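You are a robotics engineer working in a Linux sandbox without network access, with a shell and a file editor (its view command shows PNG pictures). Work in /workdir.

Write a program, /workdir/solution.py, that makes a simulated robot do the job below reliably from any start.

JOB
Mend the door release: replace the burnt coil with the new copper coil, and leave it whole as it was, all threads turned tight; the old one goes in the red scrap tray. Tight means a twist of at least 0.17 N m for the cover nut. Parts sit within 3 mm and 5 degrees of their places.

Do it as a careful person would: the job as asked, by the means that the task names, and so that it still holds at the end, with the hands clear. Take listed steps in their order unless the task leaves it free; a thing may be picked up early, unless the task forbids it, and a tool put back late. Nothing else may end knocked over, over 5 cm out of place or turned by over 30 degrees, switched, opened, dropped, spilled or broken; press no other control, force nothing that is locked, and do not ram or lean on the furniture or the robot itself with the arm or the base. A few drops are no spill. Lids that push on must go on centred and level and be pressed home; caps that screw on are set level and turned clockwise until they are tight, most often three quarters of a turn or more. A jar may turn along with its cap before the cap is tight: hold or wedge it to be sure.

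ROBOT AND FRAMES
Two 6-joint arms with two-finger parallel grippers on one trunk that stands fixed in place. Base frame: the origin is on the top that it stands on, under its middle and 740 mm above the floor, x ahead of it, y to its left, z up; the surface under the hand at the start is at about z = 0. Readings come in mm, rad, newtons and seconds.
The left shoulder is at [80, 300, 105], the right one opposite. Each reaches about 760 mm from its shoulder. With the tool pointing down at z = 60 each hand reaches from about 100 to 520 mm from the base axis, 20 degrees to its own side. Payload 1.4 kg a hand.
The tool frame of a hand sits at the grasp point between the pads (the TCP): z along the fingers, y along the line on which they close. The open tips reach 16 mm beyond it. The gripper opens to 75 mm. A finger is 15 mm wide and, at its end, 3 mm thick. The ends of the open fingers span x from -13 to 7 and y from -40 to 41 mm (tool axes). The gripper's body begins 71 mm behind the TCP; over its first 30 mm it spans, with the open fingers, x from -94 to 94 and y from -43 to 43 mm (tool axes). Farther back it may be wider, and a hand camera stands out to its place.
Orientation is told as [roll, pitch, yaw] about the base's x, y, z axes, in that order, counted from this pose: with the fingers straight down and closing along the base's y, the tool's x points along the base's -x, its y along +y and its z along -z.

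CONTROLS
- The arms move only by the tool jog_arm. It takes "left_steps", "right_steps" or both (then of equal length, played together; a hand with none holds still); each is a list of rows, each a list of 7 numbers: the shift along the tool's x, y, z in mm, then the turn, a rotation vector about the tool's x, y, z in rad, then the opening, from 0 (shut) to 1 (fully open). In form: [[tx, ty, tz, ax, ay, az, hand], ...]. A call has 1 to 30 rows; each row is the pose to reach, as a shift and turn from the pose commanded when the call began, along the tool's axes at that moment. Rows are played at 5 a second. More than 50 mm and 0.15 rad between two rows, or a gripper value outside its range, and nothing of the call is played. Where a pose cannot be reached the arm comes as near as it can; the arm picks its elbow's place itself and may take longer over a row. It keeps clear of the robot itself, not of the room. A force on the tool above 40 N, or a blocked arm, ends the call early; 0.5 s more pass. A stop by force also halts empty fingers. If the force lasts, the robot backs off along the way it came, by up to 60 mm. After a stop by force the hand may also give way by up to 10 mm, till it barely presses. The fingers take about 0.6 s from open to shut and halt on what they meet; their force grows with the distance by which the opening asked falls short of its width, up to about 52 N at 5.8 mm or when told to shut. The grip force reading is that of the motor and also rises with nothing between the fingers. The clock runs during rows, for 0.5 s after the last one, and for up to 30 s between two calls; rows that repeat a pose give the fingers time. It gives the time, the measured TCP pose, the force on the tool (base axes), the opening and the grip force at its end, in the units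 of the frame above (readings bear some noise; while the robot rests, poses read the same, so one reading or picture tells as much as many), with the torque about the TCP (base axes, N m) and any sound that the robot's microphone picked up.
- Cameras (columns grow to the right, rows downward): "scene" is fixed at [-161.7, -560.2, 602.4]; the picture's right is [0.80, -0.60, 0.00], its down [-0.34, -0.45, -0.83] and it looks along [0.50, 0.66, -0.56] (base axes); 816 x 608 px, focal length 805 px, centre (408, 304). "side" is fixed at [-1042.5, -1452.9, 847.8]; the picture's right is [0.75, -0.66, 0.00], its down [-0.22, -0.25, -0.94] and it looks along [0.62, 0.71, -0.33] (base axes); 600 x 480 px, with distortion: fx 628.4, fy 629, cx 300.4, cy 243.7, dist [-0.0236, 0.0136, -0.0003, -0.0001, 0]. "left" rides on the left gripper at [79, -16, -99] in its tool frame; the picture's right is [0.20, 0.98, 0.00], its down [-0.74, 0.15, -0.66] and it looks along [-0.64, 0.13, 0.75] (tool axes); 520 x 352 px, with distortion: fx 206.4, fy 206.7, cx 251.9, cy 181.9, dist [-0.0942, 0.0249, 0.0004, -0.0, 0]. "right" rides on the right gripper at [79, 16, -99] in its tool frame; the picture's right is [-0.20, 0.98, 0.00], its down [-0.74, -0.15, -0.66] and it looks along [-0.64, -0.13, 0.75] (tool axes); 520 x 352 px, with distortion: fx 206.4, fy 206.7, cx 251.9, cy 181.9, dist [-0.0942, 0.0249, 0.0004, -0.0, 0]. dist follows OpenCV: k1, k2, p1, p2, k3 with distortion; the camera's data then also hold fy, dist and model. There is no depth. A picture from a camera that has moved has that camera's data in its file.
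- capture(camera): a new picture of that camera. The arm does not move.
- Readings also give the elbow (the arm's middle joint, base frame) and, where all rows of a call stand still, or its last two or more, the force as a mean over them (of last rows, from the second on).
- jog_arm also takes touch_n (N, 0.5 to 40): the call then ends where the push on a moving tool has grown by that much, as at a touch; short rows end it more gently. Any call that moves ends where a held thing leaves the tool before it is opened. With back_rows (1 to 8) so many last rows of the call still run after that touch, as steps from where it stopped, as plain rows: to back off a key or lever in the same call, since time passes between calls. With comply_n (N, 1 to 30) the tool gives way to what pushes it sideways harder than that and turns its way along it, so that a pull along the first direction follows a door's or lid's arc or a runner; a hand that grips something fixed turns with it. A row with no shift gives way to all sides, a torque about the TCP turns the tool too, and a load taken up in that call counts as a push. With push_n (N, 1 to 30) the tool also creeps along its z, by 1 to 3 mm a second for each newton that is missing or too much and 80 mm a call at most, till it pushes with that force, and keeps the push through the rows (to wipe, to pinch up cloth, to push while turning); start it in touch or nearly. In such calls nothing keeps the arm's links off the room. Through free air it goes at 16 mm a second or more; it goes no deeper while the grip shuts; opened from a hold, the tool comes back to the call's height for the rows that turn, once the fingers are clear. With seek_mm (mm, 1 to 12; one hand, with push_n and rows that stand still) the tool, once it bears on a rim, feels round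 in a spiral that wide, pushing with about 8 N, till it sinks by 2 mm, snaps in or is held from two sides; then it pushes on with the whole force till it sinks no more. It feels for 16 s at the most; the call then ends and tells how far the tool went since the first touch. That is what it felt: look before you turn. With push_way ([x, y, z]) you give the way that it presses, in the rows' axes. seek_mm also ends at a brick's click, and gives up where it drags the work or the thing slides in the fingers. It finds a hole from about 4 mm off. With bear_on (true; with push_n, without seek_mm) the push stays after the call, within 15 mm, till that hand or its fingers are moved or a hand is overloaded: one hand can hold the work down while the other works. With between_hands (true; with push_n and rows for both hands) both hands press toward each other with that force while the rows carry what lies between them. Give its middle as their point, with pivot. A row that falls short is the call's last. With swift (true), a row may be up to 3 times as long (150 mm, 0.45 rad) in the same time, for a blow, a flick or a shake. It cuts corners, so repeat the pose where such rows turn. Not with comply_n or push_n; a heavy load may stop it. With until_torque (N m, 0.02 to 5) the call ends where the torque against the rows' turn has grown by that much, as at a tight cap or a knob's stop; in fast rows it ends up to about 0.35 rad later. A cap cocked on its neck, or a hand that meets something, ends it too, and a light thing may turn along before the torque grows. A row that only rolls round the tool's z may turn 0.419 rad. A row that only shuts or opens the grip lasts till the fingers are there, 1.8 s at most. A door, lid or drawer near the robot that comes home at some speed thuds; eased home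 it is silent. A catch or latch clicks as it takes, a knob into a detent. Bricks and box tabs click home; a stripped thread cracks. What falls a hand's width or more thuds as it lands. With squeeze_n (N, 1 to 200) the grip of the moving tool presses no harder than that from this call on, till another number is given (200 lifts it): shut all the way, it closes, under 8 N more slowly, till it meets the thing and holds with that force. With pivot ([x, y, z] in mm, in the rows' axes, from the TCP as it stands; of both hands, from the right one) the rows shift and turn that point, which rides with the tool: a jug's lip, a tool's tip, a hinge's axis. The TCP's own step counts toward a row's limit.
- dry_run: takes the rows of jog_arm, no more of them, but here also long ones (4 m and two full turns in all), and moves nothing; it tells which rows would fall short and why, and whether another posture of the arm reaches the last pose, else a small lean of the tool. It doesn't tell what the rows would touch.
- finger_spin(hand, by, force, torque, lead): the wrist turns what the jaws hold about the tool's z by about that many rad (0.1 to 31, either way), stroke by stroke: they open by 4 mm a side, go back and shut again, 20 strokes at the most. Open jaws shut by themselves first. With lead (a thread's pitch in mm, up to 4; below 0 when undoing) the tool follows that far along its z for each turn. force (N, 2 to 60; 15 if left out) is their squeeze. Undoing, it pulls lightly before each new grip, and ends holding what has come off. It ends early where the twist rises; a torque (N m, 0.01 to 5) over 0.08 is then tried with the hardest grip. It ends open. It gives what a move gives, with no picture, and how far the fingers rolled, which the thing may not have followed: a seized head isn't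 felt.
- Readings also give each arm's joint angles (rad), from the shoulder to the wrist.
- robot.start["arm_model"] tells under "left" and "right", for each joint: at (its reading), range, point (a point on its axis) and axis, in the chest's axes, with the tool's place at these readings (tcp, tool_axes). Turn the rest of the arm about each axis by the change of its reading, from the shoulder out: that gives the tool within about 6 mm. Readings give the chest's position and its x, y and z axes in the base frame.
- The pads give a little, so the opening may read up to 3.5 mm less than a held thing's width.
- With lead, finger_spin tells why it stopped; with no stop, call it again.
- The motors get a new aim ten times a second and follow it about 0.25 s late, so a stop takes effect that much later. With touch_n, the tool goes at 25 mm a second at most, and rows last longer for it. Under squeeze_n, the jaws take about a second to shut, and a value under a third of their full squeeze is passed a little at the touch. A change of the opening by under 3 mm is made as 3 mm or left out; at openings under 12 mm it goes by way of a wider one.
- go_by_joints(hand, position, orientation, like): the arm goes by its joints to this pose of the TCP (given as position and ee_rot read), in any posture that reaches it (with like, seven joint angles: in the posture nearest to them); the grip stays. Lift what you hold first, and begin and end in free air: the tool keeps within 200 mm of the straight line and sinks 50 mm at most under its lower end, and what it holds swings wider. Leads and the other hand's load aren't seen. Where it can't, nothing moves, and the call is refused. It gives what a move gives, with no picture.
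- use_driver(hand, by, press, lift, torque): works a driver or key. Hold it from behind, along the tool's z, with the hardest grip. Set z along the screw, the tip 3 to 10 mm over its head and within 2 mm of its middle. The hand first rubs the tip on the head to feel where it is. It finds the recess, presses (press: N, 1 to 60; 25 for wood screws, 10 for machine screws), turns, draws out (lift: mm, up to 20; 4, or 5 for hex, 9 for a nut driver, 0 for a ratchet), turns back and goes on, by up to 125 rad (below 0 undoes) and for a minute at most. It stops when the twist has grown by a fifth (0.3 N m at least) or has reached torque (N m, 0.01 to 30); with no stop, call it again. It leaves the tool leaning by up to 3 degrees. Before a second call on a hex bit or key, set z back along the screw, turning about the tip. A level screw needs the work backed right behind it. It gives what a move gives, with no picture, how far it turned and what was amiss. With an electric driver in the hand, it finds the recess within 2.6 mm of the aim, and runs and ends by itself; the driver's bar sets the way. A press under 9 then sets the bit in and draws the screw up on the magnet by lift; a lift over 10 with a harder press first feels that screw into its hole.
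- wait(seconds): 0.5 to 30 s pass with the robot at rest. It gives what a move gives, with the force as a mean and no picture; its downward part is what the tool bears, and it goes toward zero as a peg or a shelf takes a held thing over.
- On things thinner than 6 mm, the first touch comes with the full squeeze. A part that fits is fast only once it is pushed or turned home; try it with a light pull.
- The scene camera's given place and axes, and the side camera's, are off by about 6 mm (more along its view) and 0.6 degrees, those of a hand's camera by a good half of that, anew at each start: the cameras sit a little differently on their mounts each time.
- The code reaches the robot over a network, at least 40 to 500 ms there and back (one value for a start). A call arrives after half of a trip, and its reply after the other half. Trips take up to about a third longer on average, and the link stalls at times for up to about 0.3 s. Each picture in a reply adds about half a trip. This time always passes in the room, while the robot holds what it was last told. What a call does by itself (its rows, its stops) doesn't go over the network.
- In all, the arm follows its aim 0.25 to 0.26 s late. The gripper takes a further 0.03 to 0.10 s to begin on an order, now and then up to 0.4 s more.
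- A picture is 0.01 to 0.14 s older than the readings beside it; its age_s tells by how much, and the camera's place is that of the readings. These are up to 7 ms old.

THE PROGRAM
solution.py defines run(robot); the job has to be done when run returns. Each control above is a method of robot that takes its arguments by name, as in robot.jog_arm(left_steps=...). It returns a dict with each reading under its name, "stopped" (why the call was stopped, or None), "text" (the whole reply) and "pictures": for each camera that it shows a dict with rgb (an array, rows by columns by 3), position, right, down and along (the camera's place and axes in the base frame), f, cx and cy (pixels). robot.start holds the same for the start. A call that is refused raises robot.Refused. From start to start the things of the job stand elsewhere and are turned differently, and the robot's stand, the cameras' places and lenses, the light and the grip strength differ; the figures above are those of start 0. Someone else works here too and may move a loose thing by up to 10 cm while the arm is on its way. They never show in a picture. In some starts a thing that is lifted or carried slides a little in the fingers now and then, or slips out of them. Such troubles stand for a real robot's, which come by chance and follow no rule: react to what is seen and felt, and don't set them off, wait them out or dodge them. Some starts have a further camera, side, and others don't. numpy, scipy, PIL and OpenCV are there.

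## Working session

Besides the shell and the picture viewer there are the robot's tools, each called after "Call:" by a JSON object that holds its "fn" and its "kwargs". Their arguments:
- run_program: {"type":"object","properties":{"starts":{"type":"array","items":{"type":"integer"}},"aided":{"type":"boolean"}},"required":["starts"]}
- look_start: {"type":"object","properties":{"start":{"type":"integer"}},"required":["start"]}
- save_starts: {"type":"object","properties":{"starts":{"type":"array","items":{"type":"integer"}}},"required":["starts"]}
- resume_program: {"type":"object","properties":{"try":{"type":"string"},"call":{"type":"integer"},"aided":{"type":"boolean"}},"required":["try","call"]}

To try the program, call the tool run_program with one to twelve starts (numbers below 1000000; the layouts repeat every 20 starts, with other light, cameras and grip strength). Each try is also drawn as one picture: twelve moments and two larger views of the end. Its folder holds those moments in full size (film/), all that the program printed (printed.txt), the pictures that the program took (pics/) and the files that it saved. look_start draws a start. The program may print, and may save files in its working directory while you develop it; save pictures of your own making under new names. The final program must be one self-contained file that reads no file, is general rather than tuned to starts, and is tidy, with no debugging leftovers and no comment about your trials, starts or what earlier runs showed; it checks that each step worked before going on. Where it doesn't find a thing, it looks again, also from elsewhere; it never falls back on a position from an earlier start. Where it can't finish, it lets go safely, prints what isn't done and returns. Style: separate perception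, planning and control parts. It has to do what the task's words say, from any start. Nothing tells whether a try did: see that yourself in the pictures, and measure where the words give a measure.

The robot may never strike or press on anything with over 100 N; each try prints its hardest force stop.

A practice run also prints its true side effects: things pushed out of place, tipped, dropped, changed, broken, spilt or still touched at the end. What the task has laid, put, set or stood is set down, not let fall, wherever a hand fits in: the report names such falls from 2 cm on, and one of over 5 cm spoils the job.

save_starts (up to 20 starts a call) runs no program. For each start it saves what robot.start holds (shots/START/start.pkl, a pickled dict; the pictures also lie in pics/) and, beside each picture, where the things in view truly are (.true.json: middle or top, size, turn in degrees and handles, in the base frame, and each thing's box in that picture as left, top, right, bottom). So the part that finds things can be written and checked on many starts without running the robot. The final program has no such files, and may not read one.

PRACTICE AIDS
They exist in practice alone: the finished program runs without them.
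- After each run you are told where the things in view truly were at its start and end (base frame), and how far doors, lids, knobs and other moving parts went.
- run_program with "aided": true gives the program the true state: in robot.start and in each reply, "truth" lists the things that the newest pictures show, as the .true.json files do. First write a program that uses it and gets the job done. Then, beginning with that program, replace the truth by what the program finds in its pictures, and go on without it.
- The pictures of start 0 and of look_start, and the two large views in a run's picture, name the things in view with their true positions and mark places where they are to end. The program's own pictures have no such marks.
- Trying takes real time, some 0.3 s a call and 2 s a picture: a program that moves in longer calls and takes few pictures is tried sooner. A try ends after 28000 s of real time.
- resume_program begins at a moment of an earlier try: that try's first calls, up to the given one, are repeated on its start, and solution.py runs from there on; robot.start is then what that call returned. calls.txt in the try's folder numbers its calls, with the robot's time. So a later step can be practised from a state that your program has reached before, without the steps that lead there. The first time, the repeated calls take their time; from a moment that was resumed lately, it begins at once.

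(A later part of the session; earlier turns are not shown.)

```bash
cd /workdir; cat src/4_planning.py src/5_control.py
```

```text
# ------------------------------------------------------------------------------------------------
# Planning
# ------------------------------------------------------------------------------------------------

JAW_ROOM, TIGHT_JAW_ROOM = 21.0, 10.0
MOST_STRAIN = 5.0
WORK_ZONE = (level(y=-30), np.array([36.0, 94.0]))
LOOKOUTS = ((-30, 220), (70, 220), (-30, 0), (70, 0), (-30, -220), (70, -220))
LEAFLET_FOOT, LEAFLET_SLOPE = BOARD_X[1] + 10, 2.0
ROBOT_FEET = ((0, 0, 50), (60, 300, 45), (60, -300, 45))


class Chain:
    """The kinematics of one arm, from the robot's frame to the hand frame."""

    MARGIN, LEAST_ELBOW = 0.03, 0.55

    def __init__(self, model, chest):
        self.joints = [i for i, (low, high) in enumerate(model['range']) if high > low]
        self.home, limits, points, axes = (np.array(model[key], float)[self.joints]
                                           for key in ('at', 'range', 'point', 'axis'))
        self.low, self.high = limits[:, 0] + self.MARGIN, limits[:, 1] - self.MARGIN
        self.low[2] = self.LEAST_ELBOW
        self.points, self.axes = points + chest, axes / np.linalg.norm(axes, axis=1)[:, None]
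        self.end = pose(np.add(model['tcp'], chest),
                        nearest_rotation(np.transpose(model['tool_axes']) * TOOL_SIGNS))

    def forward(self, q):
        """The hand's pose and its Jacobian."""
        turned, shifted, axes, points = np.eye(3), np.zeros(3), [], []
        for axis, point, angle in zip(self.axes, self.points, q - self.home):
            axes.append(turned @ axis)
            points.append(turned @ point + shifted)
            turned = turned @ rotation(axis * angle)
            shifted = points[-1] - turned @ point
        hand = pose(shifted, turned) @ self.end
        return hand, np.vstack([np.cross(axes, hand[:3, 3] - points).T, np.transpose(axes)])

    def azimuth(self, position):
        return np.arctan2(position[1] - self.points[0, 1], position[0] - self.points[0, 0])

    def limits(self, offset):
        """The range of readings within which joints that are off by `offset` stay free."""
        return self.low - np.minimum(offset, 0), self.high - np.maximum(offset, 0)

    def solve(self, goal, q=None, offset=0.0, slack=0.0):
        """Joint readings for a pose. At a joint's end the hand keeps its position and leans."""
        if q is None:
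            q, azimuth = self.home.copy(), self.azimuth(goal[:3, 3])
            q[0], q[5] = self.axes[0, 2] * azimuth, self.axes[5, 2] * wrap(heading(goal) - azimuth)
        low, high = self.limits(offset) + np.array([[-slack], [slack]])
        scale = np.repeat([1.0, 10.0], 3)
        q = np.clip(q, low, high)
        for _ in range(30):
            hand, jacobian = self.forward(q + offset)
            error = scale * np.r_[goal[:3, 3] - hand[:3, 3],
                                  rotation_vector(goal[:3, :3] @ hand[:3, :3].T)]
            free = np.ones(6, bool)
            while True:
                step = np.linalg.lstsq(jacobian * scale[:, None] * free, error, 1e-9)[0]
                blocked = free & (((q >= high) & (step > 0)) | ((q <= low) & (step < 0)))
                if not blocked.any():
                    break
                free &= ~blocked
            size = np.abs(step).max()
            q = np.clip(q + step * min(1, 0.3 / (size + 1e-12)), low, high)
            if size < 1e-4:
                break
        return q


def envelope(opening, held=None):
    """Points on the underside of a hand and of the part that it holds, in the hand frame."""
    points = [np.c_[grid(spaced(-110, 94, 25), spaced(-50, 50, 25)), np.full(50, 71.0)]]
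    for height in spaced(0, 80, 8):
        xs, outer = spaced(-7, 6 + height, 9), opening / 2 + 3 + 0.3 * height
        section = grid(xs, (-outer, -opening / 2, opening / 2, outer))
        points.append(np.c_[section, np.full(len(section), height - 16)])
    if held is not None:
        points.append(transform(held.pose, held.outline))
    return np.vstack(points)


class Terrain:
    """The heights of all that a hand has to keep above."""

    def __init__(self, world, arm, *besides):
        shapes = [(np.eye(4), [solid.corners for solid in world.bench])]
        for part in world.standing(*besides):
            into = inverse(level(*part.pose[:2, 3], 0, heading(part.pose)))
            shapes.append((into, [transform(into @ part.pose, solid.corners) for solid in part.solids]))
        self.blocks = [(into, np.array([corners.min(0) for corners in bodies]),
                        np.array([corners.max(0) for corners in bodies])) for into, bodies in shapes]
        feet = np.array(ROBOT_FEET, float)
        self.blocks.append((arm.eye.bench, feet - feet[:, 2:],
                            np.c_[feet[:, :2] + feet[:, 2:], np.full(len(feet), 130)]))

    def tops(self, points, aside):
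        """For each point, the height of every block that comes within `aside` of it, else -inf."""
        columns = []
        for into, low, high in self.blocks:
            local = transform(into, points)[:, None, :2]
            over = ((local > low[:, :2] - aside) & (local < high[:, :2] + aside)).all(2)
            columns.append(np.where(over, high[:, 2], -np.inf))
        return np.hstack(columns)

    def intrusion(self, points, aside, above):
        """How far the points have to rise to keep these gaps to everything."""
        leaflet = (points[:, 0] + aside - LEAFLET_FOOT) * LEAFLET_SLOPE
        return (np.maximum(self.tops(points, aside).max(1) + above, leaflet) - points[:, 2]).max()


def between(arm, start, goal, step):
    """Hand poses on a straight line, turning the way round that the wrist can."""
    ends = []
    for frame in (start, goal):
        yaw = heading(frame)
        lean = rotation_vector(rotation([0, 0, -yaw]) @ frame[:3, :3])
        ends.append(np.r_[frame[:3, 3], lean, wrap(yaw - arm.azimuth(frame))])
    change = ends[1] - ends[0]
    count = int(max(np.linalg.norm(change[:3]) / step, np.linalg.norm(change[3:]) / 0.125,
                    abs(wrap(heading(goal) - heading(start))) / 0.125)) + 1
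    frames = []
    for values in np.linspace(*ends, count + 1):
        yaw = arm.azimuth(level(*values[:3])) + values[6]
        frames.append(pose(values[:3], rotation([0, 0, yaw]) @ rotation(values[3:6])))
    return frames


def plan_route(world, arm, goal, opening):
    """Poses that draw the hand clear and take it, no higher than needed, to just short of `goal`."""
    terrain, points = Terrain(world, arm), envelope(opening, arm.held)

    def shortfall(frame):
        return max(0, terrain.intrusion(transform(frame, points), 13, 14))

    start, goal = (arm.backed(frame, min(shortfall(frame), 45)) for frame in (arm.pose, goal))
    frames = between(arm, start, goal, 22)
    heights = np.array([frame[2, 3] for frame in frames])
    needed = heights + [shortfall(frame) for frame in frames]
    apart = np.abs(np.subtract.outer(*[np.arange(len(frames))] * 2))
    floor = (needed - 18 * np.maximum(apart - 1, 0)).max(1)
    floor[[0, -1]] = np.maximum(needed[[0, -1]], floor[[0, -1]] - 12)
    frames = [raised(frame, height) for frame, height in zip(frames, floor - heights)]
    return between(arm, arm.pose, start, 10)[1:] + between(arm, start, frames[0], 10)[1:] + frames


def strain(arm, frame):
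    """How awkward a pose is for an arm: about the degrees and mm by which it falls short."""
    q = arm.solve(frame)
    error = untwist(inverse(frame) @ arm.eye.hand(q))
    low, high = arm.chain.limits(arm.eye.offset)
    crowding = np.maximum(0, 1 - np.minimum(q - low, high - q) / [0.1, 0.1, 0.3, 0.15, 0.1, 0.1])
    return (np.linalg.norm(error[:3]) + np.degrees(np.linalg.norm(error[3:]))
            + crowding @ [1, 1, 3, 0.5, 1, 4] + 0.1 * abs(q[5]))


def grips(part):
    """The hand poses, in its own frame, in which a part has to be held to be fitted."""
    return [level(z=part.grip, yaw=yaw)
            for yaw in np.arange(0, 2 * np.pi - 0.01, np.pi / (6 if part.is_round else 1))]


def rescue_grips(part):
    """The hand poses, in its own frame, in which a part can be taken up however it lies."""
    up = part.pose[2, :3]
    if part.is_round:
        angles = np.arctan2(up[1], up[0]) + np.arange(6) * np.pi / 6
        axes = np.c_[np.cos(angles), np.sin(angles), np.zeros(6)]
    else:
        axes = np.eye(3)[part.extent < 60]
    frames = []
    for y, lean in itertools.product([*axes, *-axes], (0, -0.3, 0.3, -0.6, 0.6)):
        if abs(y @ up) < 0.72:
            z = rotation(lean * y) @ (up - (y @ up) * y) / np.sqrt(1 - (y @ up) ** 2)
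            frames.append(pose(part.middle + 13 * z, np.c_[np.cross(y, z), y, z]))
    return frames


def righting(held):
    """The hand's lean that brings a part, held at this pose, as near upright as there is room for."""
    axis = np.cross([0, 0, 1], held[:3, 2]) + [0, 1e-6, 0]
    axis /= np.linalg.norm(axis)
    return pose(np.zeros(3), rotation(-axis * min(tilt(held), 0.62 + 0.28 * abs(axis[0]))))


def well_held(part):
    return (tilt(part.pose) < 0.07 and abs(part.pose[1, 1]) > 0.9 and abs(part.pose[0, 3]) < 7
            and abs(part.pose[2, 3] + part.grip) < 5)


def overlaps(points, frame, half):
    return (np.abs(transform(inverse(frame), points)[:, :2]) < half).all(1).any()


def in_the_way(part):
    """Whether a part lies on the release or hard by it."""
    return (part.place == 'loose' and part.seat is not None
            and overlaps(transform(part.pose, part.outline), WORK_ZONE[0], WORK_ZONE[1] + 8))


def grip_strain(world, arm, part, frame, grip, room=JAW_ROOM):
    """The strain of holding a part that lies at `frame`, more if the fingers lack room."""
    hand = frame @ grip
    cost = strain(arm, hand)
    if (part.seat is not None and np.linalg.norm(frame[:3, 3] - part.seat[:3, 3]) < 8
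            and tilt(hand) < 0.2):
        return cost + 0.3 * strain(arm, raised(hand, part.hover + 10))
    terrain = Terrain(world, arm, part)
    points = transform(hand, envelope(min(part.width(grip) + room, 75)))
    return cost + sum(penalty for aside, penalty in ((10, 1), (4, 2), (0, 12))
                      if terrain.intrusion(points, aside, 1.0) > 0)


def plan_pick(world, arms, part, targets=()):
    """The best (strain, arm, grip, opening) for taking a part, on to one of `targets` if given."""
    choices = [(grip, 0.0) for grip in grips(part) if tilt(part.pose) < 0.6]
    if part.place == 'loose':
        choices += [(grip, MOST_STRAIN + 1 + tilt(grip) + tilt(part.pose @ grip)
                     + 8 * tilt(righting(inverse(grip)) @ inverse(grip))) for grip in rescue_grips(part)]
    best = (np.inf,)
    for (grip, extra), arm, room in itertools.product(choices, arms, (JAW_ROOM, TIGHT_JAW_ROOM)):
        cost = extra + 0.4 * arm.resting + 3.5 * (room < JAW_ROOM)
        if cost < best[0]:
            cost += grip_strain(world, arm, part, part.pose, grip, room)
            if targets and not extra:
                kept = level(z=part.grip) if part.is_round else grip
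                cost += min(grip_strain(world, arm, part, target, kept) for target in targets)
            if cost < best[0]:
                best = cost, arm, grip, min(part.width(grip) + room, 75)
    return best


def plan_parking(world, arm, part, takers=()):
    """A free place on the board near the hand for the held part, which `takers` can reach too."""
    here, grip = transform(arm.pose, part.centre)[:2], inverse(part.pose)
    lying = level(yaw=heading(arm.pose)) @ righting(part.pose) @ part.pose
    lying[:3, 3] -= transform(lying, part.middle)
    lying = raised(lying, -transform(lying, part.outline)[:, 2].min())
    board = np.transpose([BOARD_X, BOARD_Y]) + [[8], [-8]]
    keep_out = [(WORK_ZONE[0], WORK_ZONE[1] + 22)]
    keep_out += [(level(*other.centre, heading(other.pose)),
                  (other.extent[:2] if tilt(other.pose) < 0.3 else other.extent.max()) / 2
                  + (48 if other is world.coil else 22))
                 for other in world.standing() if other.place == 'loose']
    spots = grid(spaced(*BOARD_X, 12), spaced(*BOARD_Y, 12))
    choices = [(np.linalg.norm(spot - here) / 120 + abs(turn), spot, turn)
               for spot in spots for turn in np.arange(-3, 5) * np.pi / 4]
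    best = (np.inf, None)
    for cost, spot, turn in sorted(choices, key=lambda choice: choice[0]):
        if cost > best[0]:
            break
        frame = level(*spot, BOARD_TOP, turn) @ lying
        points = transform(frame, part.outline)
        if (((points[:, :2] < board[0]) | (points[:, :2] > board[1])).any()
                or any(overlaps(points, *zone) for zone in keep_out)):
            continue
        cost += grip_strain(world, arm, part, frame, grip)
        if takers and cost < best[0] and tilt(frame) < 0.1:
            cost += min(grip_strain(world, taker, part, frame, other)
                        for taker in takers for other in grips(part))
        best = min(best, (cost, frame), key=lambda option: option[0])
    if best[1] is None:
        raise Unfinished(f'there is no room to put the {part.name} down')
    return best[1]


def plan_turning(arms, nut):
    """The arm that can turn a nut farthest in one stroke, with the stroke's lowest and highest yaw."""
    options = []
    for arm in arms:
        position = nut.seat[:3, 3] + [0, 0, nut.grip + 6]
        yaws = arm.azimuth(level(*position)) + np.arange(-2.1, 2.11, 0.05)
        costs = np.array([strain(arm, level(*position, yaw)) for yaw in yaws])
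        low = high = costs.argmin()
        limit = costs.min() + 1.5
        while low > 0 and costs[low - 1] < limit:
            low -= 1
        while high < len(yaws) - 1 and costs[high + 1] < limit:
            high += 1
        cost = costs[low:high + 1].mean() - (yaws[high] - yaws[low]) + 0.2 * arm.resting
        options.append((cost, arm, yaws[low], yaws[high]))
    return min(options, key=lambda option: option[0])[1:]


def plan_lookouts(part):
    """The spots above which to look for a part, nearest to where it was last seen first."""
    if part.pose is None:
        return np.array(LOOKOUTS, float)
    last = part.centre[:2]
    return [last, *sorted(np.array(LOOKOUTS, float), key=lambda spot: np.linalg.norm(spot - last))]


def plan_view(arms, point, yaws=(0, -0.8, 0.8, -1.6, 1.6)):
    """An arm and a hand pose at `point` from which its camera looks down on the bench below."""
    options = [(arm, level(*point, yaw)) for arm in arms for yaw in yaws]
    return min(options, key=lambda option: strain(*option) + 3 * abs(heading(option[1]))
               + 0.03 * np.linalg.norm(option[0].shoulder[:2] - point[:2]))


def search_places(around, reach, terrain=None):
    """Where a thing may rest near a spot: on the board or the mat, and on all of a `terrain`."""
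    spots = grid(np.arange(BOARD_X[0] - 62, BOARD_X[1] + 30, 42),
                 np.arange(BOARD_Y[0] - 20, BOARD_Y[1] + 60, 42))
    spots = spots[np.linalg.norm(spots - around[:2], axis=1) < reach]
    on_board = ((spots > (BOARD_X[0], BOARD_Y[0])) & (spots < (BOARD_X[1], BOARD_Y[1]))).all(1)
    places = np.c_[spots, np.where(on_board, BOARD_TOP, 0.0)]
    if terrain is None:
        return places
    return np.vstack([places, *([*place[:2], height]
                                for place, tops in zip(places, terrain.tops(places, 25))
                                for height in np.unique(12 * np.round((tops - 8) / 12) + 8)
                                if BOARD_TOP < height < STUD_TOP)])
# ------------------------------------------------------------------------------------------------
# Control
# ------------------------------------------------------------------------------------------------

class Arm:
    """One arm: it follows poses on the bench, leading each joint by what its friction holds back."""

    FRICTION = np.array([[6, 22, 18, 19, 17, 15], [-7, -28, -21, -23, -19, -17]]) / 1000
    SPREAD = np.array([0.01, 0.02, 0.02, 0.018, 0.018, 0.035])
    SLACK = 0.4
    LEAST_TRAVEL = np.array([0.012, 0.02, 0.02, 0.02, 0.02, 0.02])

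    def __init__(self, robot, side):
        start = robot.start
        self.robot, self.side = robot, side
        self.chain = Chain(start['arm_model'][side], np.array(start['chest position']))
        self._read(start)
        self.command, self.jaws = self.reading, self.opening
        self.lead, self.local_lead, self.approached = self.FRICTION.copy(), None, np.inf
        shot = start['pictures'][side]
        camera = pose(shot['position'],
                      nearest_rotation(np.transpose([shot['right'], shot['down'], shot['along']])))
        self.eye = Eye(self.chain, inverse(self.reading) @ camera, self.q)
        self.held, self.grasp, self.resting = None, 0.0, False

    @property
    def pose(self):
        return self.eye.hand(self.q)

    @property
    def has_dropped(self):
        return self.held is not None and self.jaws == 0 and self.opening < self.grasp - 3

    @property
    def shoulder(self):
        return transform(inverse(self.eye.bench), self.chain.points[0])

    def azimuth(self, frame):
        offset = frame[:3, 3] - self.shoulder
        return np.arctan2(offset[1], offset[0])

    def solve(self, frame, q=None):
        return self.chain.solve(self.eye.bench @ frame, q, self.eye.offset + self.eye.play)

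    def backed(self, frame, distance):
        """A pose drawn back along the fingers, or straight up if they hold a part."""
        return raised(frame, distance) if self.held else frame @ level(z=distance)

    def capture(self):
        return Picture(self.robot.capture(camera=self.side)['pictures'][self.side])

    def follow(self, frames, jaws=None):
        """Moves through hand poses in free air and rests at the last."""
        self._track(self._joint_path(frames), self.lead, 0.2, jaws)

    def line(self, goal):
        self.follow(between(self, self.pose, goal, 10)[1:])

    def work(self, frames, **options):
        """Moves through hand poses while in contact. Returns whether a torque stopped it."""
        return self._track(self._joint_path(frames), self.lead, 0.0, **options)

    def approach(self, goal, point):
        """Comes down to `goal` with every joint moving; repeated there, it gets more exact.

        `point` is the point of the hand frame that is to be exact if the hand has to lean.
        """
        end = self.solve(goal, self.q)
        miss = transform(goal, point) - transform(self.eye.hand(end), point)
        goal = level(*miss) @ goal
        end = self.solve(goal, end)
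        start = self.backed(goal, 15)
        back = self.solve(start, end) - end
        jacobian = self.chain.forward(end)[1]
        offsetting = np.array([1, 0, 0, 0, -np.sign(jacobian[:3, 0] @ jacobian[:3, 4]), 1])
        back = np.sign(back + 0.008 * offsetting) * np.maximum(np.abs(back), self.LEAST_TRAVEL)
        back = np.clip(end + back, *self.chain.limits(self.eye.offset)) - end
        if np.abs(end - self.approached).max() > 0.15:
            self.local_lead = self.lead.copy()
        self.approached = end
        path = self._joint_path(between(self, self.pose, start, 10)[1:-1])
        self._track(path + [end + back * share for share in (1, 1, 0.7, 0.4, 0.15, 0)],
                    self.local_lead, 0.5)

    def press(self, depth):
        """Goes on straight down from an approach, with the joints' lead as it stands."""
        lead = self.chain.solve(self.command, self.q, slack=self.SLACK) - self.q
        lead = np.clip(lead, self.FRICTION[1] - self.SPREAD, self.FRICTION[0] + self.SPREAD)
        path = self._joint_path(between(self, self.pose, raised(self.pose, -depth), 3)[1:])
        self._play([q + lead for q in path + [path[-1]] * 2], self.jaws)

    def rub(self, centre, radius):
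        """Spirals out from a pose and back to it, so that a part that bears on a rim finds its way."""
        radii = np.r_[np.linspace(0.3, 1, 12), np.ones(12), 0.5, 0] * radius
        self.work([level(r * np.cos(0.7 * k), r * np.sin(0.7 * k)) @ centre for k, r in enumerate(radii)])

    def set_jaws(self, opening, squeeze=None):
        """Lets the arm stop pressing, then moves the fingers."""
        options = {} if squeeze is None else {'squeeze_n': squeeze}
        self._play([self.q] * 4, [self.jaws] + [opening] * 3, **options)

    def let_go(self):
        self.held = None
        self.set_jaws(min(self.opening + JAW_ROOM, 75))

    def _joint_path(self, frames):
        path = [self.q]
        for frame in frames:
            path.append(self.solve(frame, path[-1]))
        return path[1:]

    def _track(self, path, lead, gain, jaws=None, **options):
        """Follows joint readings with a `lead` for each way, which it corrects by the final miss."""
        last, run, commands = self.q.copy(), np.zeros(6), []
        for q in path:
            change = np.where(np.abs(q - last) > 0.002, q - last, 0)
            last, run = last + change, np.where(change * run < 0, 0, run) + change
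            commands.append(q + np.select([run > 0, run < 0], lead))
        stopped = self._play(commands + [commands[-1]] * 2, self.jaws if jaws is None else jaws,
                             **options)
        miss = np.clip(path[-1] - self.q, -0.02, 0.02)
        lead += gain * miss * np.array([run > 0.009, run < -0.009])
        np.clip(lead, self.FRICTION - self.SPREAD, self.FRICTION + self.SPREAD, out=lead)
        return stopped

    def _play(self, commands, jaws, **options):
        """Sends joint aims as rows. Returns whether a torque stopped them."""
        steps, last = [], self.command
        for q, opening in zip(commands, np.broadcast_to(jaws, len(commands))):
            frame = self.chain.forward(q)[0]
            motion = untwist(inverse(last) @ frame)
            count = int(max(np.linalg.norm(motion[:3]) / 45, np.linalg.norm(motion[3:]) / 0.148)) + 1
            steps += [(last @ twist(motion * (k + 1) / count), opening) for k in range(count)]
            last = frame
        while steps:
            rows = []
            for frame, opening in steps[:30]:
                motion = untwist(inverse(self.command) @ frame)
                if np.linalg.norm(motion[3:]) > 2.6:
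                    break
                rows.append([*(motion * np.tile(TOOL_SIGNS, 2)).tolist(), float(opening) / 75])
            reply = self.robot.jog_arm(**{self.side + '_steps': rows}, **options)
            (self.command, self.jaws), steps = steps[len(rows) - 1], steps[len(rows):]
            self._read(reply)
            if self._interrupted(reply):
                return True
        return False

    def _interrupted(self, reply):
        stopped, fell_short = reply['stopped'] or '', 'out of reach' in reply['text']
        if 'commanded pose is now the measured' in stopped:
            self.command = self.reading
        elif stopped or fell_short:
            self._read(self.robot.go_by_joints(
                hand=self.side, position=reply[self.side + '_position'],
                orientation=reply[self.side + '_ee_rot'], like=reply[self.side + '_joint angles']))
            self.command = self._frame(reply)
        if 'torque grew' in stopped:
            return True
        if self.has_dropped:
            raise Setback(f'the {self.held.name} slipped out of the {self.side} hand')
        if stopped or fell_short:
            raise Setback(stopped or f'the {self.side} arm fell short of a pose')
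        return False

    def _frame(self, reply):
        roll, pitch, yaw = reply[self.side + '_ee_rot']
        return pose(reply[self.side + '_position'],
                    rotation([0, 0, yaw]) @ rotation([0, pitch, 0]) @ rotation([roll, 0, 0]))

    def _read(self, reply):
        self.reading, self.opening = self._frame(reply), reply[self.side + '_grip_width']
        angles = np.array(reply[self.side + '_joint angles'])[self.chain.joints]
        self.q = self.chain.solve(self.reading, angles, slack=self.SLACK)
```

```bash
cd /workdir; cat src/6_job.py; cat dev/wrap.py; cat dev/loc.py; cat solution.py
```

```text
# ------------------------------------------------------------------------------------------------
# The job
# ------------------------------------------------------------------------------------------------

TIGHT_TORQUE = 0.23


class Job:
    """The steps of the repair. Each checks its result and can be taken up again after a setback."""

    def __init__(self, robot):
        self.robot, self.world = robot, World()
        self.arms = [Arm(robot, side) for side in ('left', 'right')]
        self.active = None
        self.turns = {nut: 0.0 for nut in self.world.nuts}

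    def steps(self):
        world = self.world
        scrap = ('put the burnt coil in the scrap tray', self.scrap, world.burnt)
        return [*((f'find the release with the {arm.side} hand', self.survey, arm) for arm in self.arms),
                *((f'find the {part.name}', self.find, part) for part in (world.tray, world.coil)),
                *(('take a cover nut off', self.remove_nut, nut) for nut in world.nuts),
                *((f'take the {part.name} off', self.set_aside, part)
                  for part in (world.cover, world.bar)),
                scrap,
                *((f'fit the {part.name}', self.install, part)
                  for part in (world.coil, world.bar, world.cover)),
                *(('screw a cover nut on tight', self.fasten_nut, nut) for nut in world.nuts),
                ('see that the burnt coil is still in the tray', *scrap[1:])]

    def persist(self, step, subject, attempts=10):
        for attempt in range(attempts):
            try:
                if attempt:
                    self.recover()
                    self.tidy()
                return step(subject)
            except Setback as setback:
                print(f'Trying again: {setback}.')
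        raise Unfinished('it went wrong too often')

    def recover(self):
        """Writes off a part that has left the hand, and lifts the hand clear."""
        arm = self.active
        if arm.has_dropped:
            arm.held.lose(arm.pose @ arm.held.pose)
            arm.held = None
        if not arm.held and arm.jaws == 0:
            arm.let_go()
        self.travel(arm, arm.pose)

    def tidy(self):
        """Empties the hands, finds what has gone astray and clears it off the release."""
        for part in self.world.held():
            self.park(part)
        for part in self.world.parts:
            if part.pose is not None:
                self.find(part)
        for part in self.world.parts:
            if in_the_way(part):
                self.set_aside(part)

    # Moving and looking

    def use(self, arm):
        for other in self.arms:
            if other is not arm and not other.resting:
                self.rest(other)
        self.active, arm.resting = arm, False

    def rest(self, arm):
        self.active = arm
        self.travel(arm, self.own_side(arm, 270, 330, 150), 75)
        arm.resting = True

    @staticmethod
    def own_side(arm, x, y, z):
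        """A level pose given in the robot's frame, with y toward the arm's own side."""
        return inverse(arm.eye.bench) @ level(x, y if arm.side == 'left' else -y, z)

    def travel(self, arm, goal, jaws=None):
        jaws = arm.jaws if jaws is None else jaws
        if arm.eye.bench_found:
            route = plan_route(self.world, arm, goal, max(jaws, arm.opening))
        else:
            route = between(arm, arm.pose, goal, 22)[1:]
        arm.follow(route, jaws)

    def look(self, arm, *wanted):
        """Takes a picture and updates the hand and the things in it. Returns it with their fits.

        A loose part that has moved, or a `wanted` one that is not to be seen, is a setback.
        """
        picture = arm.capture()
        layers = arm.eye.observe(picture, arm.q, arm.opening, self.world)
        if layers is None:
            raise Setback(f'the {arm.side} hand does not make out the bench')
        for part in self.world.standing():
            layer, before = layers[part], part.centre
            least = GOOD_FIT if part in wanted else POOR_FIT * (layer.sought > 20)
            if part.place == 'loose' and layer.quality < least:
                if part in wanted:
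                    part.lose(part.pose)
                if tilt(part.pose) < 0.01:
                    self.spot(arm, picture, part, before, 150)
                if part.place == 'unknown' or np.linalg.norm(part.centre - before) > 6:
                    raise Setback(f'the {part.name} is not where it was')
        return picture, layers

    def look_from(self, arm, frame, *wanted):
        self.use(arm)
        self.travel(arm, frame, 75)
        return self.look(arm, *wanted)[0]

    def survey(self, arm):
        self.use(arm)
        arm.eye.forget_bench()
        for x, y in ((265, 30), (230, 90), (290, -20)):
            self.travel(arm, self.own_side(arm, x, y, 165), 75)
            picture = arm.capture()
            if (arm.eye.calibrate(picture, arm.opening)
                    and arm.eye.find_bench(picture, arm.q, arm.opening, self.world)):
                break
        else:
            raise Unfinished('the release is not to be seen')
        for part in (self.world.tray, self.world.coil):
            if part.place == 'unknown':
                self.spot(arm, picture, part, np.zeros(2), np.inf)
        for yaw in (-0.9, 0.9):
            self.look_from(arm, level(0, 0, 125, arm.azimuth(np.eye(4)) + yaw))

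    def view(self, arm, picture, part):
        return arm.eye.view(picture, arm.q, arm.opening, self.world, part)

    def spot(self, arm, picture, part, around, reach):
        """Searches one picture for a part that stands on its foot."""
        sighting = locate_upright(self.view(arm, picture, part), part, search_places(around, reach))
        if sighting and sighting.quality > SURE_FIT:
            part.lay(part.same_way_round(sighting.pose), doubt=3)

    def find(self, part):
        """Looks from one place after another for a part whose whereabouts are unknown."""
        if part.place != 'unknown':
            return
        for spot in plan_lookouts(part):
            arm, frame = plan_view(self.arms, (*spot, 135))
            picture = self.look_from(arm, frame)
            if part.pose is None or part is self.world.tray:
                self.spot(arm, picture, part, spot, np.inf)
            else:
                self.seek_fallen(arm, self.view(arm, picture, part), part, spot)
            if part.place != 'unknown':
                return
        raise Unfinished(f'the {part.name} is nowhere to be seen')

    def seek_fallen(self, arm, far, part, spot):
        """Searches a view for a part that may lie in any way, and looks again from near by."""
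        terrain, last = Terrain(self.world, arm, part), part.pose
        sighting = locate([far], part, search_places(spot, 150, terrain))
        if not sighting or sighting.quality < GOOD_FIT:
            return
        part.lay(sighting.pose, doubt=4, flat=False)
        centre, yaw = part.centre, heading(arm.pose)
        try:
            arm, closer = plan_view(self.arms, centre + [0, 0, 60], (yaw - 1, yaw + 1))
            near = self.view(arm, self.look_from(arm, closer), part)
        finally:
            part.lose(last)
        sighting = locate([near, far], part, search_places(centre, 40, terrain), [sighting.pose])
        if sighting.quality > SURE_FIT:
            frame = sighting.pose
            flat = tilt(frame) < 0.12 and abs(frame[2, 3] - BOARD_TOP) < 3
            frame = raised(frame, (BOARD_TOP - frame[2, 3]) * flat)
            part.lay(part.same_way_round(frame), flat=flat)

    def settle(self, arm, part, goal, points, tolerance):
        """Approaches `goal()` till the pictures show the hand's `points` where they belong."""
        for attempt in range(8):
            arm.approach(goal(), points().mean(0))
            self.look(arm, part)
            miss = transform(arm.pose, points()) - transform(goal(), points())
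            if (np.linalg.norm(miss[:, :2], axis=1).max() < tolerance + 0.22 * attempt
                    and abs(miss[:, 2].mean()) < 2.2 + 0.2 * attempt):
                return
        raise Setback(f'the {arm.side} hand does not settle at the {part.name}')

    # Taking and placing

    def pick(self, part, arm, grip, opening):
        self.use(arm)
        self.travel(arm, part.pose @ grip, opening)
        self.look(arm, part)
        pads = np.array([[-20.0, 0, 0], [20.0, 0, 0]])
        self.settle(arm, part, lambda: part.pose @ grip, lambda: pads, 2.0)
        self.shut(arm, part)
        self.take_over(arm, part, inverse(arm.pose) @ part.pose)
        self.travel(arm, arm.pose)
        self.look(arm)

    @staticmethod
    def shut(arm, part):
        arm.set_jaws(0, part.squeeze)
        arm.grasp = arm.opening
        if not -4 < arm.opening - part.width(inverse(part.pose) @ arm.pose) < 3:
            if part.place == 'loose':
                part.lose(part.pose)
            raise Setback(f'the jaws do not have the {part.name} squarely')

    @staticmethod
    def take_over(arm, part, frame):
        """Notes a part as held at about `frame`; the jaws have centred and squared it."""
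        if part.is_round:
            frame = frame @ level(yaw=np.arctan2(-frame[1, 0], frame[1, 1]))
        across = np.abs(frame[1, :3]).argmax()
        face = frame[:3, across] * np.sign(frame[1, across])
        axes = rotation(np.cross(face, [0, 1, 0])) @ frame[:3, :3]
        frame = pose(transform(frame, part.middle) * [1, 0, 1] - axes @ part.middle, axes)
        part.believe('held', frame, in_axes(frame, variance(1.5, 0.4, 0.8, 0.012, 0.02, 0.012)),
                     in_axes(frame, variance(0.3, 0.05, 0.2, 0.002, 0.005, 0.002)), arm)
        arm.held = part

    def fetch(self, part, targets, arms=None):
        """Gets a part into a hand that can take it to one of `targets()`, setting it down on the way
        to right it or to change hands if need be. Returns that arm and the best target."""
        arms = arms or self.arms
        for _ in range(7):
            self.find(part)
            cost, *choice = plan_pick(self.world, arms, part, targets())
            if cost > MOST_STRAIN:
                _, *choice = plan_pick(self.world, self.arms, part)
            self.pick(part, *choice)
            arm = part.holder
            cost, target = min(((grip_strain(self.world, arm, part, target, inverse(part.pose)), target)
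                                for target in targets()), key=lambda option: option[0])
            if arm in arms and cost < MOST_STRAIN and well_held(part):
                return arm, target
            handing_over = well_held(part) and cost >= MOST_STRAIN
            self.park(part, [other for other in arms if other is not arm or not handing_over])
        raise Unfinished(f'neither hand can take the {part.name} to its place')

    def park(self, part, takers=()):
        arm = part.holder
        target = plan_parking(self.world, arm, part, takers)
        self.travel(arm, target @ inverse(part.pose))
        self.look(arm)
        self.put_down(arm, part, target)

    def put_down(self, arm, part, target):
        """Lowers the held part till it touches at `target`, lets go and sees where it is.

        If the target is tilted, the part tips over on to its next face."""
        arm.line(raised(target, 8) @ inverse(part.pose))
        arm.press(13)
        self.look(arm)
        frame, flat = arm.pose @ part.pose, tilt(target) < 0.1
        part.lay(raised(frame, target[2, 3] - frame[2, 3]), flat=flat)
        arm.let_go()
        self.travel(arm, arm.pose)
        if flat:
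            self.look(arm, part)
        else:
            part.lose(part.pose)
            self.find(part)

    def insert(self, arm, part, target):
        """Brings the held part over its seat and pushes till it has passed the studs' ends or the
        pocket's rim, feeling about if it does not."""
        reach = min(part.extent[0] / 2, STUD_Y) * (not part.is_round)
        keys = np.array([[-reach, 0, 0], [reach, 0, 0]]) + [0, 0, 38.0 * (part is self.world.cover)]
        self.travel(arm, raised(target, part.hover) @ inverse(part.pose))
        self.look(arm)
        for radius in (2.2, 3.0, 3.0, 4.0):
            if not well_held(part):
                raise Setback(f'the {part.name} has slid in the fingers')
            self.settle(arm, part, lambda: raised(target, part.hover) @ inverse(part.pose),
                        lambda: transform(part.pose, keys), 0.9)
            arm.press(self.height(arm, part) - part.catch + 7)
            self.look(arm)
            if self.height(arm, part) > part.catch - 2:
                arm.rub(raised(target, part.catch - 5) @ inverse(part.pose), radius)
                self.look(arm)
            if self.height(arm, part) < part.catch - 2:
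                return
        raise Setback(f'the {part.name} does not go in')

    @staticmethod
    def height(arm, part):
        """How far above its seat the held part is."""
        return (arm.pose @ part.pose)[2, 3] - part.seat[2, 3]

    # Steps

    def set_aside(self, part):
        if part.place == 'mounted' or in_the_way(part):
            self.pick(part, *plan_pick(self.world, self.arms, part)[1:])
            self.park(part)

    def scrap(self, part):
        tray = self.world.tray
        if self.world.in_tray(part):
            self.look_from(*plan_view(self.arms, tray.centre + [0, 0, 60]), tray, part)
        else:
            arm, target = self.fetch(part, lambda: [tray.pose @ level(z=TRAY_FLOOR, yaw=yaw)
                                                    for yaw in np.arange(4) * np.pi / 2])
            inside = inverse(tray.pose) @ target
            self.travel(arm, target @ inverse(part.pose))
            self.look(arm, tray)
            self.put_down(arm, part, tray.pose @ inside)
        if not self.world.in_tray(part):
            raise Setback('the burnt coil is not in the tray')

    def install(self, part):
        arm, target = self.fetch(part, lambda: [part.seat @ level(yaw=turn) for turn in part.turns])
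        self.insert(arm, part, target)
        for extra in (5, 10, 16):
            arm.press(self.height(arm, part) + extra)
            self.look(arm)
            if self.height(arm, part) < 2:
                break
        least = SURE_FIT if self.height(arm, part) < 3 else 0.7
        part.mount()
        arm.let_go()
        self.travel(arm, arm.pose)
        if self.look(arm)[1][part].quality < least:
            part.lose(part.pose)
            raise Setback(f'the {part.name} is not down on its seat')

    # Nuts

    def grip_nut(self, arm, nut, yaw):
        """Turns the open hand back round a nut on its stud, centres it there and shuts it."""
        def goal():
            return level(*nut.pose[:3, 3] + [0, 0, nut.grip], yaw)

        if np.linalg.norm(arm.pose[:3, 3] - goal()[:3, 3]) > 10:
            self.travel(arm, goal(), nut.extent[1] + JAW_ROOM)
        else:
< truncated lines 338-379 >
...l its thread holds."""
        arm, target = self.fetch(nut, lambda: [nut.seat @ level(yaw=turn) for turn in nut.turns], [arm])
        self.insert(arm, nut, target)
        in_hand, before = nut.pose, self.turns[nut]
        nut.mount(self.height(arm, nut))
        arm.held = None
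        self.turn_nut(arm, nut, -((heading(arm.pose) - low) % (2 * np.pi)), sink=4)
        if self.comes_away(arm):
            self.turns[nut] = before
            self.take_over(arm, nut, in_hand)
            raise Setback('the nut has not caught its thread')
        arm.let_go()

    def fasten_nut(self, nut):
        arm, low, high = plan_turning(self.arms, nut)
        if nut.place != 'mounted':
            self.start_nut(arm, nut, low)
        self.use(arm)
        stops = 0
        while stops < 2:
            if self.turns[nut] < -4:
                raise Unfinished('a cover nut does not get tight')
            free_run = 2 * np.pi * (self.turns[nut] - 0.8)
            span = min(high - low, max(free_run, 1.3))
            self.grip_nut(arm, nut, high)
            stopped = self.turn_nut(arm, nut, -span, 0.12 if free_run > 1.3 else 0.05,
                                    until_torque=TIGHT_TORQUE)
            arm.let_go()
            stops = stops + 1 if stopped else 0
        self.travel(arm, arm.pose)
        self.look(arm)
        if nut.pose[2, 3] > nut.seat[2, 3] + 3 and self.turns[nut] > 2:
            self.remove_nut(nut)
            raise Setback('a cover nut has jammed above the cover')

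    def withdraw(self):
        """Sets down what a hand still holds and takes both hands away."""
        for arm in self.arms:
            for _ in range(3):
                try:
                    if not arm.resting:
                        self.active = arm
                        self.recover()
                        if arm.held:
                            self.park(arm.held)
                        self.rest(arm)
                except (Setback, Unfinished, self.robot.Refused) as trouble:
                    print(f'While withdrawing: {trouble}.')


def run(robot):
    job = Job(robot)
    steps = job.steps()
    for number, (name, step, subject) in enumerate(steps):
        try:
            job.persist(step, subject)
        except (Unfinished, robot.Refused) as trouble:
            print(f'Stopped: {trouble}. Not done: ' + '; '.join(left[0] for left in steps[number:]))
            break
        print(f'Done: {name}.')
    job.withdraw()
import sys,os,pickle,copy,time,traceback
sys.path.insert(0,'/workdir/dev')
import importlib, numpy as np, cv2
core=importlib.import_module(os.environ.get('CORE','core'))
np.set_printoptions(precision=2,suppress=True,linewidth=220)
KEY=['nutA','nutB','cover','bar','burnt','coil','tray']
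TN={'cover nut':'nut','release cover':'cover','copper coil':'coil','burnt coil':'burnt','red scrap tray':'tray'}
class S: n=0; out=None; truth=None; origin=None; looks=0; job=None; t=0
def say(*a):
    if S.out: print('[%d]'%S.n,*a,file=S.out,flush=True)
def f(v,k=1): return '('+' '.join('%.*f'%(k,x) for x in v)+')'
def pf(T):
    y=core.heading(T); l=core.rotation_vector(core.rotation([0,0,-y])@T[:3,:3])
    return f(T[:3,3])+f(np.degrees([l[0],l[1],y]))
class Proxy:
    def __init__(s,r): s.r=r; s.start=r.start; s.Refused=r.Refused; s.note(r.start)
    def note(s,d):
        if 'truth' in d:
            S.truth=[t for t in d['truth'] if 'centre' in t and 'size' in t]
            for t in S.truth:
                if t['name']=='repair board' and S.origin is None: S.origin=np.array([t['centre'][0]-20,t['centre'][1]+10,0])
    def __getattr__(s,name):
        def call(**kw):
            S.n+=1
            try: d=getattr(s.r,name)(**kw)
            except s.Refused as e: S.n-=1; say('REFUSED',name,e); raise
            s.note(d)
            if name=='capture': S.shot=d['pictures'][kw['camera']]
            else:
                side='left' if 'left_steps' in kw or kw.get('hand')=='left' else 'right'
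                extra=[l for l in d['text'].split('\n') if not l.startswith(('left_','right_','chest','time_s','left joints','right joints','stops so far'))]
                rows=kw.get(side+'_steps',[]); S.t=d.get('time_s')
                say('   ',name,side,len(rows),{k:v for k,v in kw.items() if not k.endswith('steps')} or '','t',S.t,'w',d.get(side+'_grip_width'),'F',d.get(side+'_contact_force'),'Mz',d.get(side+'_ft_torque',[0]*3)[2],extra or '')
            return d
        return call
def states(w): return [(p.place,None if p.pose is None else p.pose.copy(),p.cov,p.drift) for p in w.parts]
def truth_of(key,est):
    if not S.truth or S.origin is None: return None
    c=[t for t in S.truth if TN.get(t['name'],'bar' if ('bar' in t['name'] or 'retain' in t['name']) else None)==key.rstrip('AB')]
    if not c: return None
    return min(c,key=lambda t:np.linalg.norm(np.array(t['centre'])-S.origin-est))
def mid(p,T): return core.transform(T,[0,0,{'cover nut':8,'retainer bar':5}.get(p.name,p.extent[2]/2)])
def install():
    E=core.Eye; obs=E.observe
    def observe(s,picture,q,opening,world):
        snap=dict(eye=copy.deepcopy(s),states=states(world),q=q,opening=opening,shot={k:v for k,v in S.shot.items() if k!='rgb'},png=cv2.imencode('.png',S.shot['rgb'])[1],truth=S.truth,origin=S.origin)
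        pickle.dump(snap,open('look_%04d.pkl'%S.n,'wb')); before=s.hand(q); t0=time.time(); S.looks+=1
        L=obs(s,picture,q,opening,world)
        if L is None: say('LOOK FAILED',pf(before)); return L
        H=s.hand(q); txt=''
        for k,p in zip(KEY,world.parts):
            if p in L and L[p].sought>3:
                txt+=' %s:%.2f/%d'%(k,L[p].quality,L[p].sought)
                T=H@p.pose if p.place=='held' else p.pose; t=truth_of(k,mid(p,T))
                if p.place=='held': txt+='HELD'+pf(p.pose)+'at'+pf(T)
                if t:
                    e=mid(p,T)-(np.array(t['centre'])-S.origin)
                    if np.abs(e).max()>1.3 or p.place=='held': txt+='err'+f(e)+('tilt%s'%t['tilt'] if t['tilt'] else '')
        say('look',pf(H),'jump',f(H[:3,3]-before[:3,3]),'bench:%.2f/%d'%(L['bench'].quality,L['bench'].sought)+txt,'%.1fs'%(time.time()-t0))
        return L
    E.observe=observe
    def traced(cls,name):
        fn=getattr(cls,name)
        def g(*a,**k):
            def nm(x):
                if isinstance(x,core.Part): return KEY[S.job.world.parts.index(x)]
                if isinstance(x,core.Arm): return x.side
                if isinstance(x,core.Sighting): return 'ev%.0f q%.2f '%(x.evidence,x.quality)+f(x.pose[:3,3])+'up'+f(x.pose[2,:3],2)
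                if isinstance(x,np.ndarray) and x.shape==(4,4): return pf(x)
                if isinstance(x,(float,int,bool,np.bool_)): return '%.2f'%x
                if isinstance(x,tuple): return '<'+' '.join(nm(y) for y in x)+'>'
                return ''
            say('>',name,*[nm(x) for x in a])
            try: r=fn(*a,**k)
            except (core.Setback,core.Unfinished) as e: say('<',name,'RAISED',e); raise
            if r is not None: say('<',name,nm(r))
            return r
        setattr(cls,name,staticmethod(g) if isinstance(cls,type) and isinstance(cls.__dict__[name],staticmethod) else g)
    for n in 'survey spot find seek_fallen travel settle pick park put_down insert turn_nut comes_away start_nut recover rest'.split():
        if hasattr(core.Job,n): traced(core.Job,n)
    for n in 'plan_pick plan_parking plan_turning locate locate_upright'.split(): traced(core,n)
    tr=core.Arm._track
    def track(s,path,*a,**k):
        q0=s.q.copy(); r=tr(s,path,*a,**k); P=np.array([q0]+list(path)); run=[]
        for j in range(6):
            d=np.diff(P[:,j])[::-1]; d=d[np.abs(d)>1e-4]
            if not len(d): run.append(0); continue
            n=np.argmax(np.r_[np.sign(d)!=np.sign(d[0]),True]); run.append(d[:n].sum())
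        cmd=s.chain.solve(s.command,s.q,slack=.1); e=s.eye.hand(s.q)[:3,3]-s.eye.hand(path[-1])[:3,3]
        say('    track',s.side,'run',f(np.array(run)*1e3,0),'err',f((s.q-path[-1])*1e3,0),'lag',f((cmd-s.q)*1e3,0),'mm',f(e))
        pickle.dump((S.n,s.side,P,s.q.copy(),cmd,bool(s.held),s.jaws),open('track.pkl','ab'))
        return r
    core.Arm._track=track
    traced(core.Arm,'press'); traced(core.Arm,'approach'); traced(core.Arm,'rub'); traced(E,'calibrate')
def inject(p_drop,bias,seed):
    """deliberate drops during carries, and a bias at insertion"""
    rng=np.random.default_rng(seed); fol=core.Arm.follow; S.drops={}
    def follow(s,frames,jaws=None):
        if s.held and len(frames)>5 and S.in_travel:
            key=(S.step,); P=np.array([s.pose[:3,3]]+[x[:3,3] for x in frames]); d=np.cumsum(np.linalg.norm(np.diff(P,axis=0),axis=1))
            if d[-1]>50 and S.drops.get(key,0)<1 and rng.random()<p_drop:
                S.drops[key]=1; k=int(np.searchsorted(d,rng.uniform(.1,1)*d[-1])); path=s._joint_path(frames[:k+3]); k=min(k,len(path)-1)
                say('INJECT drop',s.held.name,'at',pf(frames[k]@s.held.pose)); w=min(s.opening+14,75)
                path=path+[path[-1]]*2; j=[0]*k+[w]*3+[0]*9
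                s._track(path,s.lead,0,j[:len(path)+2]); s.set_jaws(0); raise core.Setback('injected')
        return fol(s,frames,jaws)
    core.Arm.follow=follow; tr=core.Job.travel
    def travel(*a,**k):
        S.in_travel=True
        try: return tr(*a,**k)
        finally: S.in_travel=False
    core.Job.travel=travel; S.in_travel=False
    if bias:
        st=core.Job.settle
        def settle(s,arm,part,goal,points,tol):
            if part.holder and S.drops.get(('b',S.step)) is None:
                S.drops[('b',S.step)]=1; a=rng.uniform(0,6.28); D=core.level(bias*np.cos(a),bias*np.sin(a)); say('INJECT bias',f(D[:2,3]))
                return st(s,arm,part,lambda:D@goal(),points,tol)
            return st(s,arm,part,goal,points,tol)
        core.Job.settle=settle
def checkpoint(job,i):
    r=job.robot; job.robot=None
    for a in job.arms: a.robot=None
    pickle.dump((job,S.n,S.origin),open('ck_%02d.pkl'%i,'wb')); say('CHECKPOINT step',i,'call',S.n)
    job.robot=r
    for a in job.arms: a.robot=r
def load(path):
    job,n,o=pickle.load(open(path,'rb')); w=core.World(); job.world.bench=w.bench
    for p,q in zip(job.world.parts,w.parts):
        for k,v in q.__dict__.items():
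            if k not in ('pose','cov','drift','place','holder') and (k in ('solids','grip','hover','catch','extent','squeeze','rests','outline','middle') or not hasattr(p,k)): setattr(p,k,v)
    return job,n,o
def run(robot,resume=None,first=0,upto=99,after=None,drop=0,bias=0):
    S.out=open('trace.txt','w'); say('WALL',time.strftime('%H:%M:%S')); install(); robot=Proxy(robot); inject(drop,bias,int(abs(sum(robot.start['left_position']))*1000)+first); t0=time.time()
    if resume:
        job,S.n,S.origin=load('/workdir/runs/%s/ck_%02d.pkl'%(resume,first)); job.robot=robot
        for a in job.arms: a.robot=robot
    else: job=core.Job(robot)
    S.job=job; steps=job.steps(); ok=True
    try:
        for i,(name,step,subject) in enumerate(steps):
            if i<first: continue
            checkpoint(job,i)
            if i>=upto: break
            say('STEP',i,name); S.step=i
            try: job.persist(step,subject)
            except (core.Unfinished,robot.Refused) as e:
                print('STOPPED at step',i,name,e); ok=False; break
        if after: after(job,robot)
        if upto==99 or not ok: job.withdraw()
    except Exception:
        traceback.print_exc(); ok=False; say(traceback.format_exc())
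    for a in job.arms: say(a.side,'offset',f(a.eye.offset*1e3,0),'bench',pf(a.eye.bench),'origin',S.origin,'lead',f(a.lead[0]*1e3,0),f(a.lead[1]*1e3,0))
    say('WALL',time.strftime('%H:%M:%S')); print('OK' if ok else 'FAILED','calls',S.n,'looks',S.looks,'t',S.t,'real %.0f'%(time.time()-t0))
def replay(path):
    s=pickle.load(open(path,'rb')); w=core.World()
    for p,st in zip(w.parts,s['states']): p.place,p.pose,p.cov,p.drift=st
    shot=dict(s['shot'],rgb=cv2.imdecode(s['png'],1)); S.truth,S.origin=s['truth'],s['origin']
    return s['eye'],core.Picture(shot),s['q'],s['opening'],w
def draw(pic,layers,k=2,crop=None,gain=1.2):
    im=cv2.resize((pic.rgb*gain).clip(0,255).astype(np.uint8)[:,:,::-1],None,fx=k,fy=k,interpolation=cv2.INTER_CUBIC)
    for l in layers:
        e=l.edges
        if e is None or not len(e): continue
        uv=pic.pixels(core.transform(l.pose,e.points)); o,st=e.match(pic,2); m=o-((uv-e.pixels)*e.across).sum(1)[:,None]; ok=(st*(np.abs(m)<1)).max(1)
        for p,g,pale in zip(uv,ok,e.pale):
            cv2.circle(im,tuple(int(v) for v in np.round(((p+.5)*k-.5)*16)),14,((255,200,0) if pale else (0,255,0)) if g>.3 else (0,0,255),-1,cv2.LINE_AA,4)
    return im if crop is None else im[crop[1]*k:crop[3]*k,crop[0]*k:crop[2]*k]
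# loc.py RUN key n1[,n2] ... : run locate on saved looks (first = main view), draw
import sys,glob; sys.path.insert(0,'/workdir/dev')
from wrap import *
def views(run,key,ns):
    V=[]
    for n in ns[::-1]:
        e,pic,q,op,w=replay('/workdir/runs/%s/look_%04d.pkl'%(run,n)); p=w.parts[KEY.index(key)]; ok=e.observe(pic,q,op,w)
        V.insert(0,e.view(pic,q,op,w,p))
    class A: eye=e
    return V,p,core.Terrain(w,A,p),e.hand(q)
def up(F): return f(F[2,:3],2)
ALL=[]; init=core.Sighting.__init__
def rec(s,*a): init(s,*a); ALL.append(s)
core.Sighting.__init__=rec
def tile(v,p,F):
    if F is None: return cv2.resize(draw(v.picture,[],1),(300,300))
    l=core.Layer(p.solids,v.ground@F); l.edges=core.Edges(v.picture,l,[l]+v.screens,v.ground[:3,2]); c=v.picture.pixels(core.transform(l.pose,p.middle)).astype(int)
    h=int(np.clip(p.extent.max()*1.3,45,130)); x,y=np.clip(c-h,0,v.picture.size-2*h); return cv2.resize(draw(v.picture,[l],3,(x,y,x+2*h,y+2*h)),(300,300),interpolation=cv2.INTER_AREA)
def sheet(ims,c=6,path='/workdir/dev/a.png'):
    c=min(c,len(ims))
    while len(ims)%c: ims.append(ims[0]*0)
    cv2.imwrite(path,np.vstack([np.hstack(ims[i:i+c]) for i in range(0,len(ims),c)]))
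if __name__=='__main__':
    ims=[]
    for item in sys.argv[1:]:
        run,key,ns=item.split(':'); V,p,ter,H=views(run,key,[int(n) for n in ns.split(',')]); t=truth_of(key,H[:3,3]); t0=time.time(); ALL.clear()
        s=core.locate(V,p,core.search_places(H[:3,3],150 if len(V)==1 else 50,ter))
        print(item,'%.0fs'%(time.time()-t0),'truth',t and (f(np.array(t['centre'])-S.origin,0),t['yaw'],t['tilt'])); shown=[]
        for a in sorted(ALL,key=lambda a:-a.evidence):
            if len(shown)<3 and all(np.linalg.norm(a.pose[2,:3]*[0,0,1]-b.pose[2,:3]*[0,0,1])>.3 or np.linalg.norm(a.pose[:3,2]-b.pose[:3,2])>.5 or np.linalg.norm(a.pose[:3,3]-b.pose[:3,3])>8 for b in shown):
                shown.append(a); print('   ev%.0f q%.2f'%(a.evidence,a.quality),f(core.transform(a.pose,p.middle)),'up',up(a.pose),'z',f(a.pose[:3,2],1),'#%d'%ALL.index(a))
        ims+=[tile(v,p,s and s.pose) for v in V]
    sheet(ims)
import sys; sys.path.insert(0,'/workdir/dev')
import wrap
def run(robot): wrap.run(robot)
```

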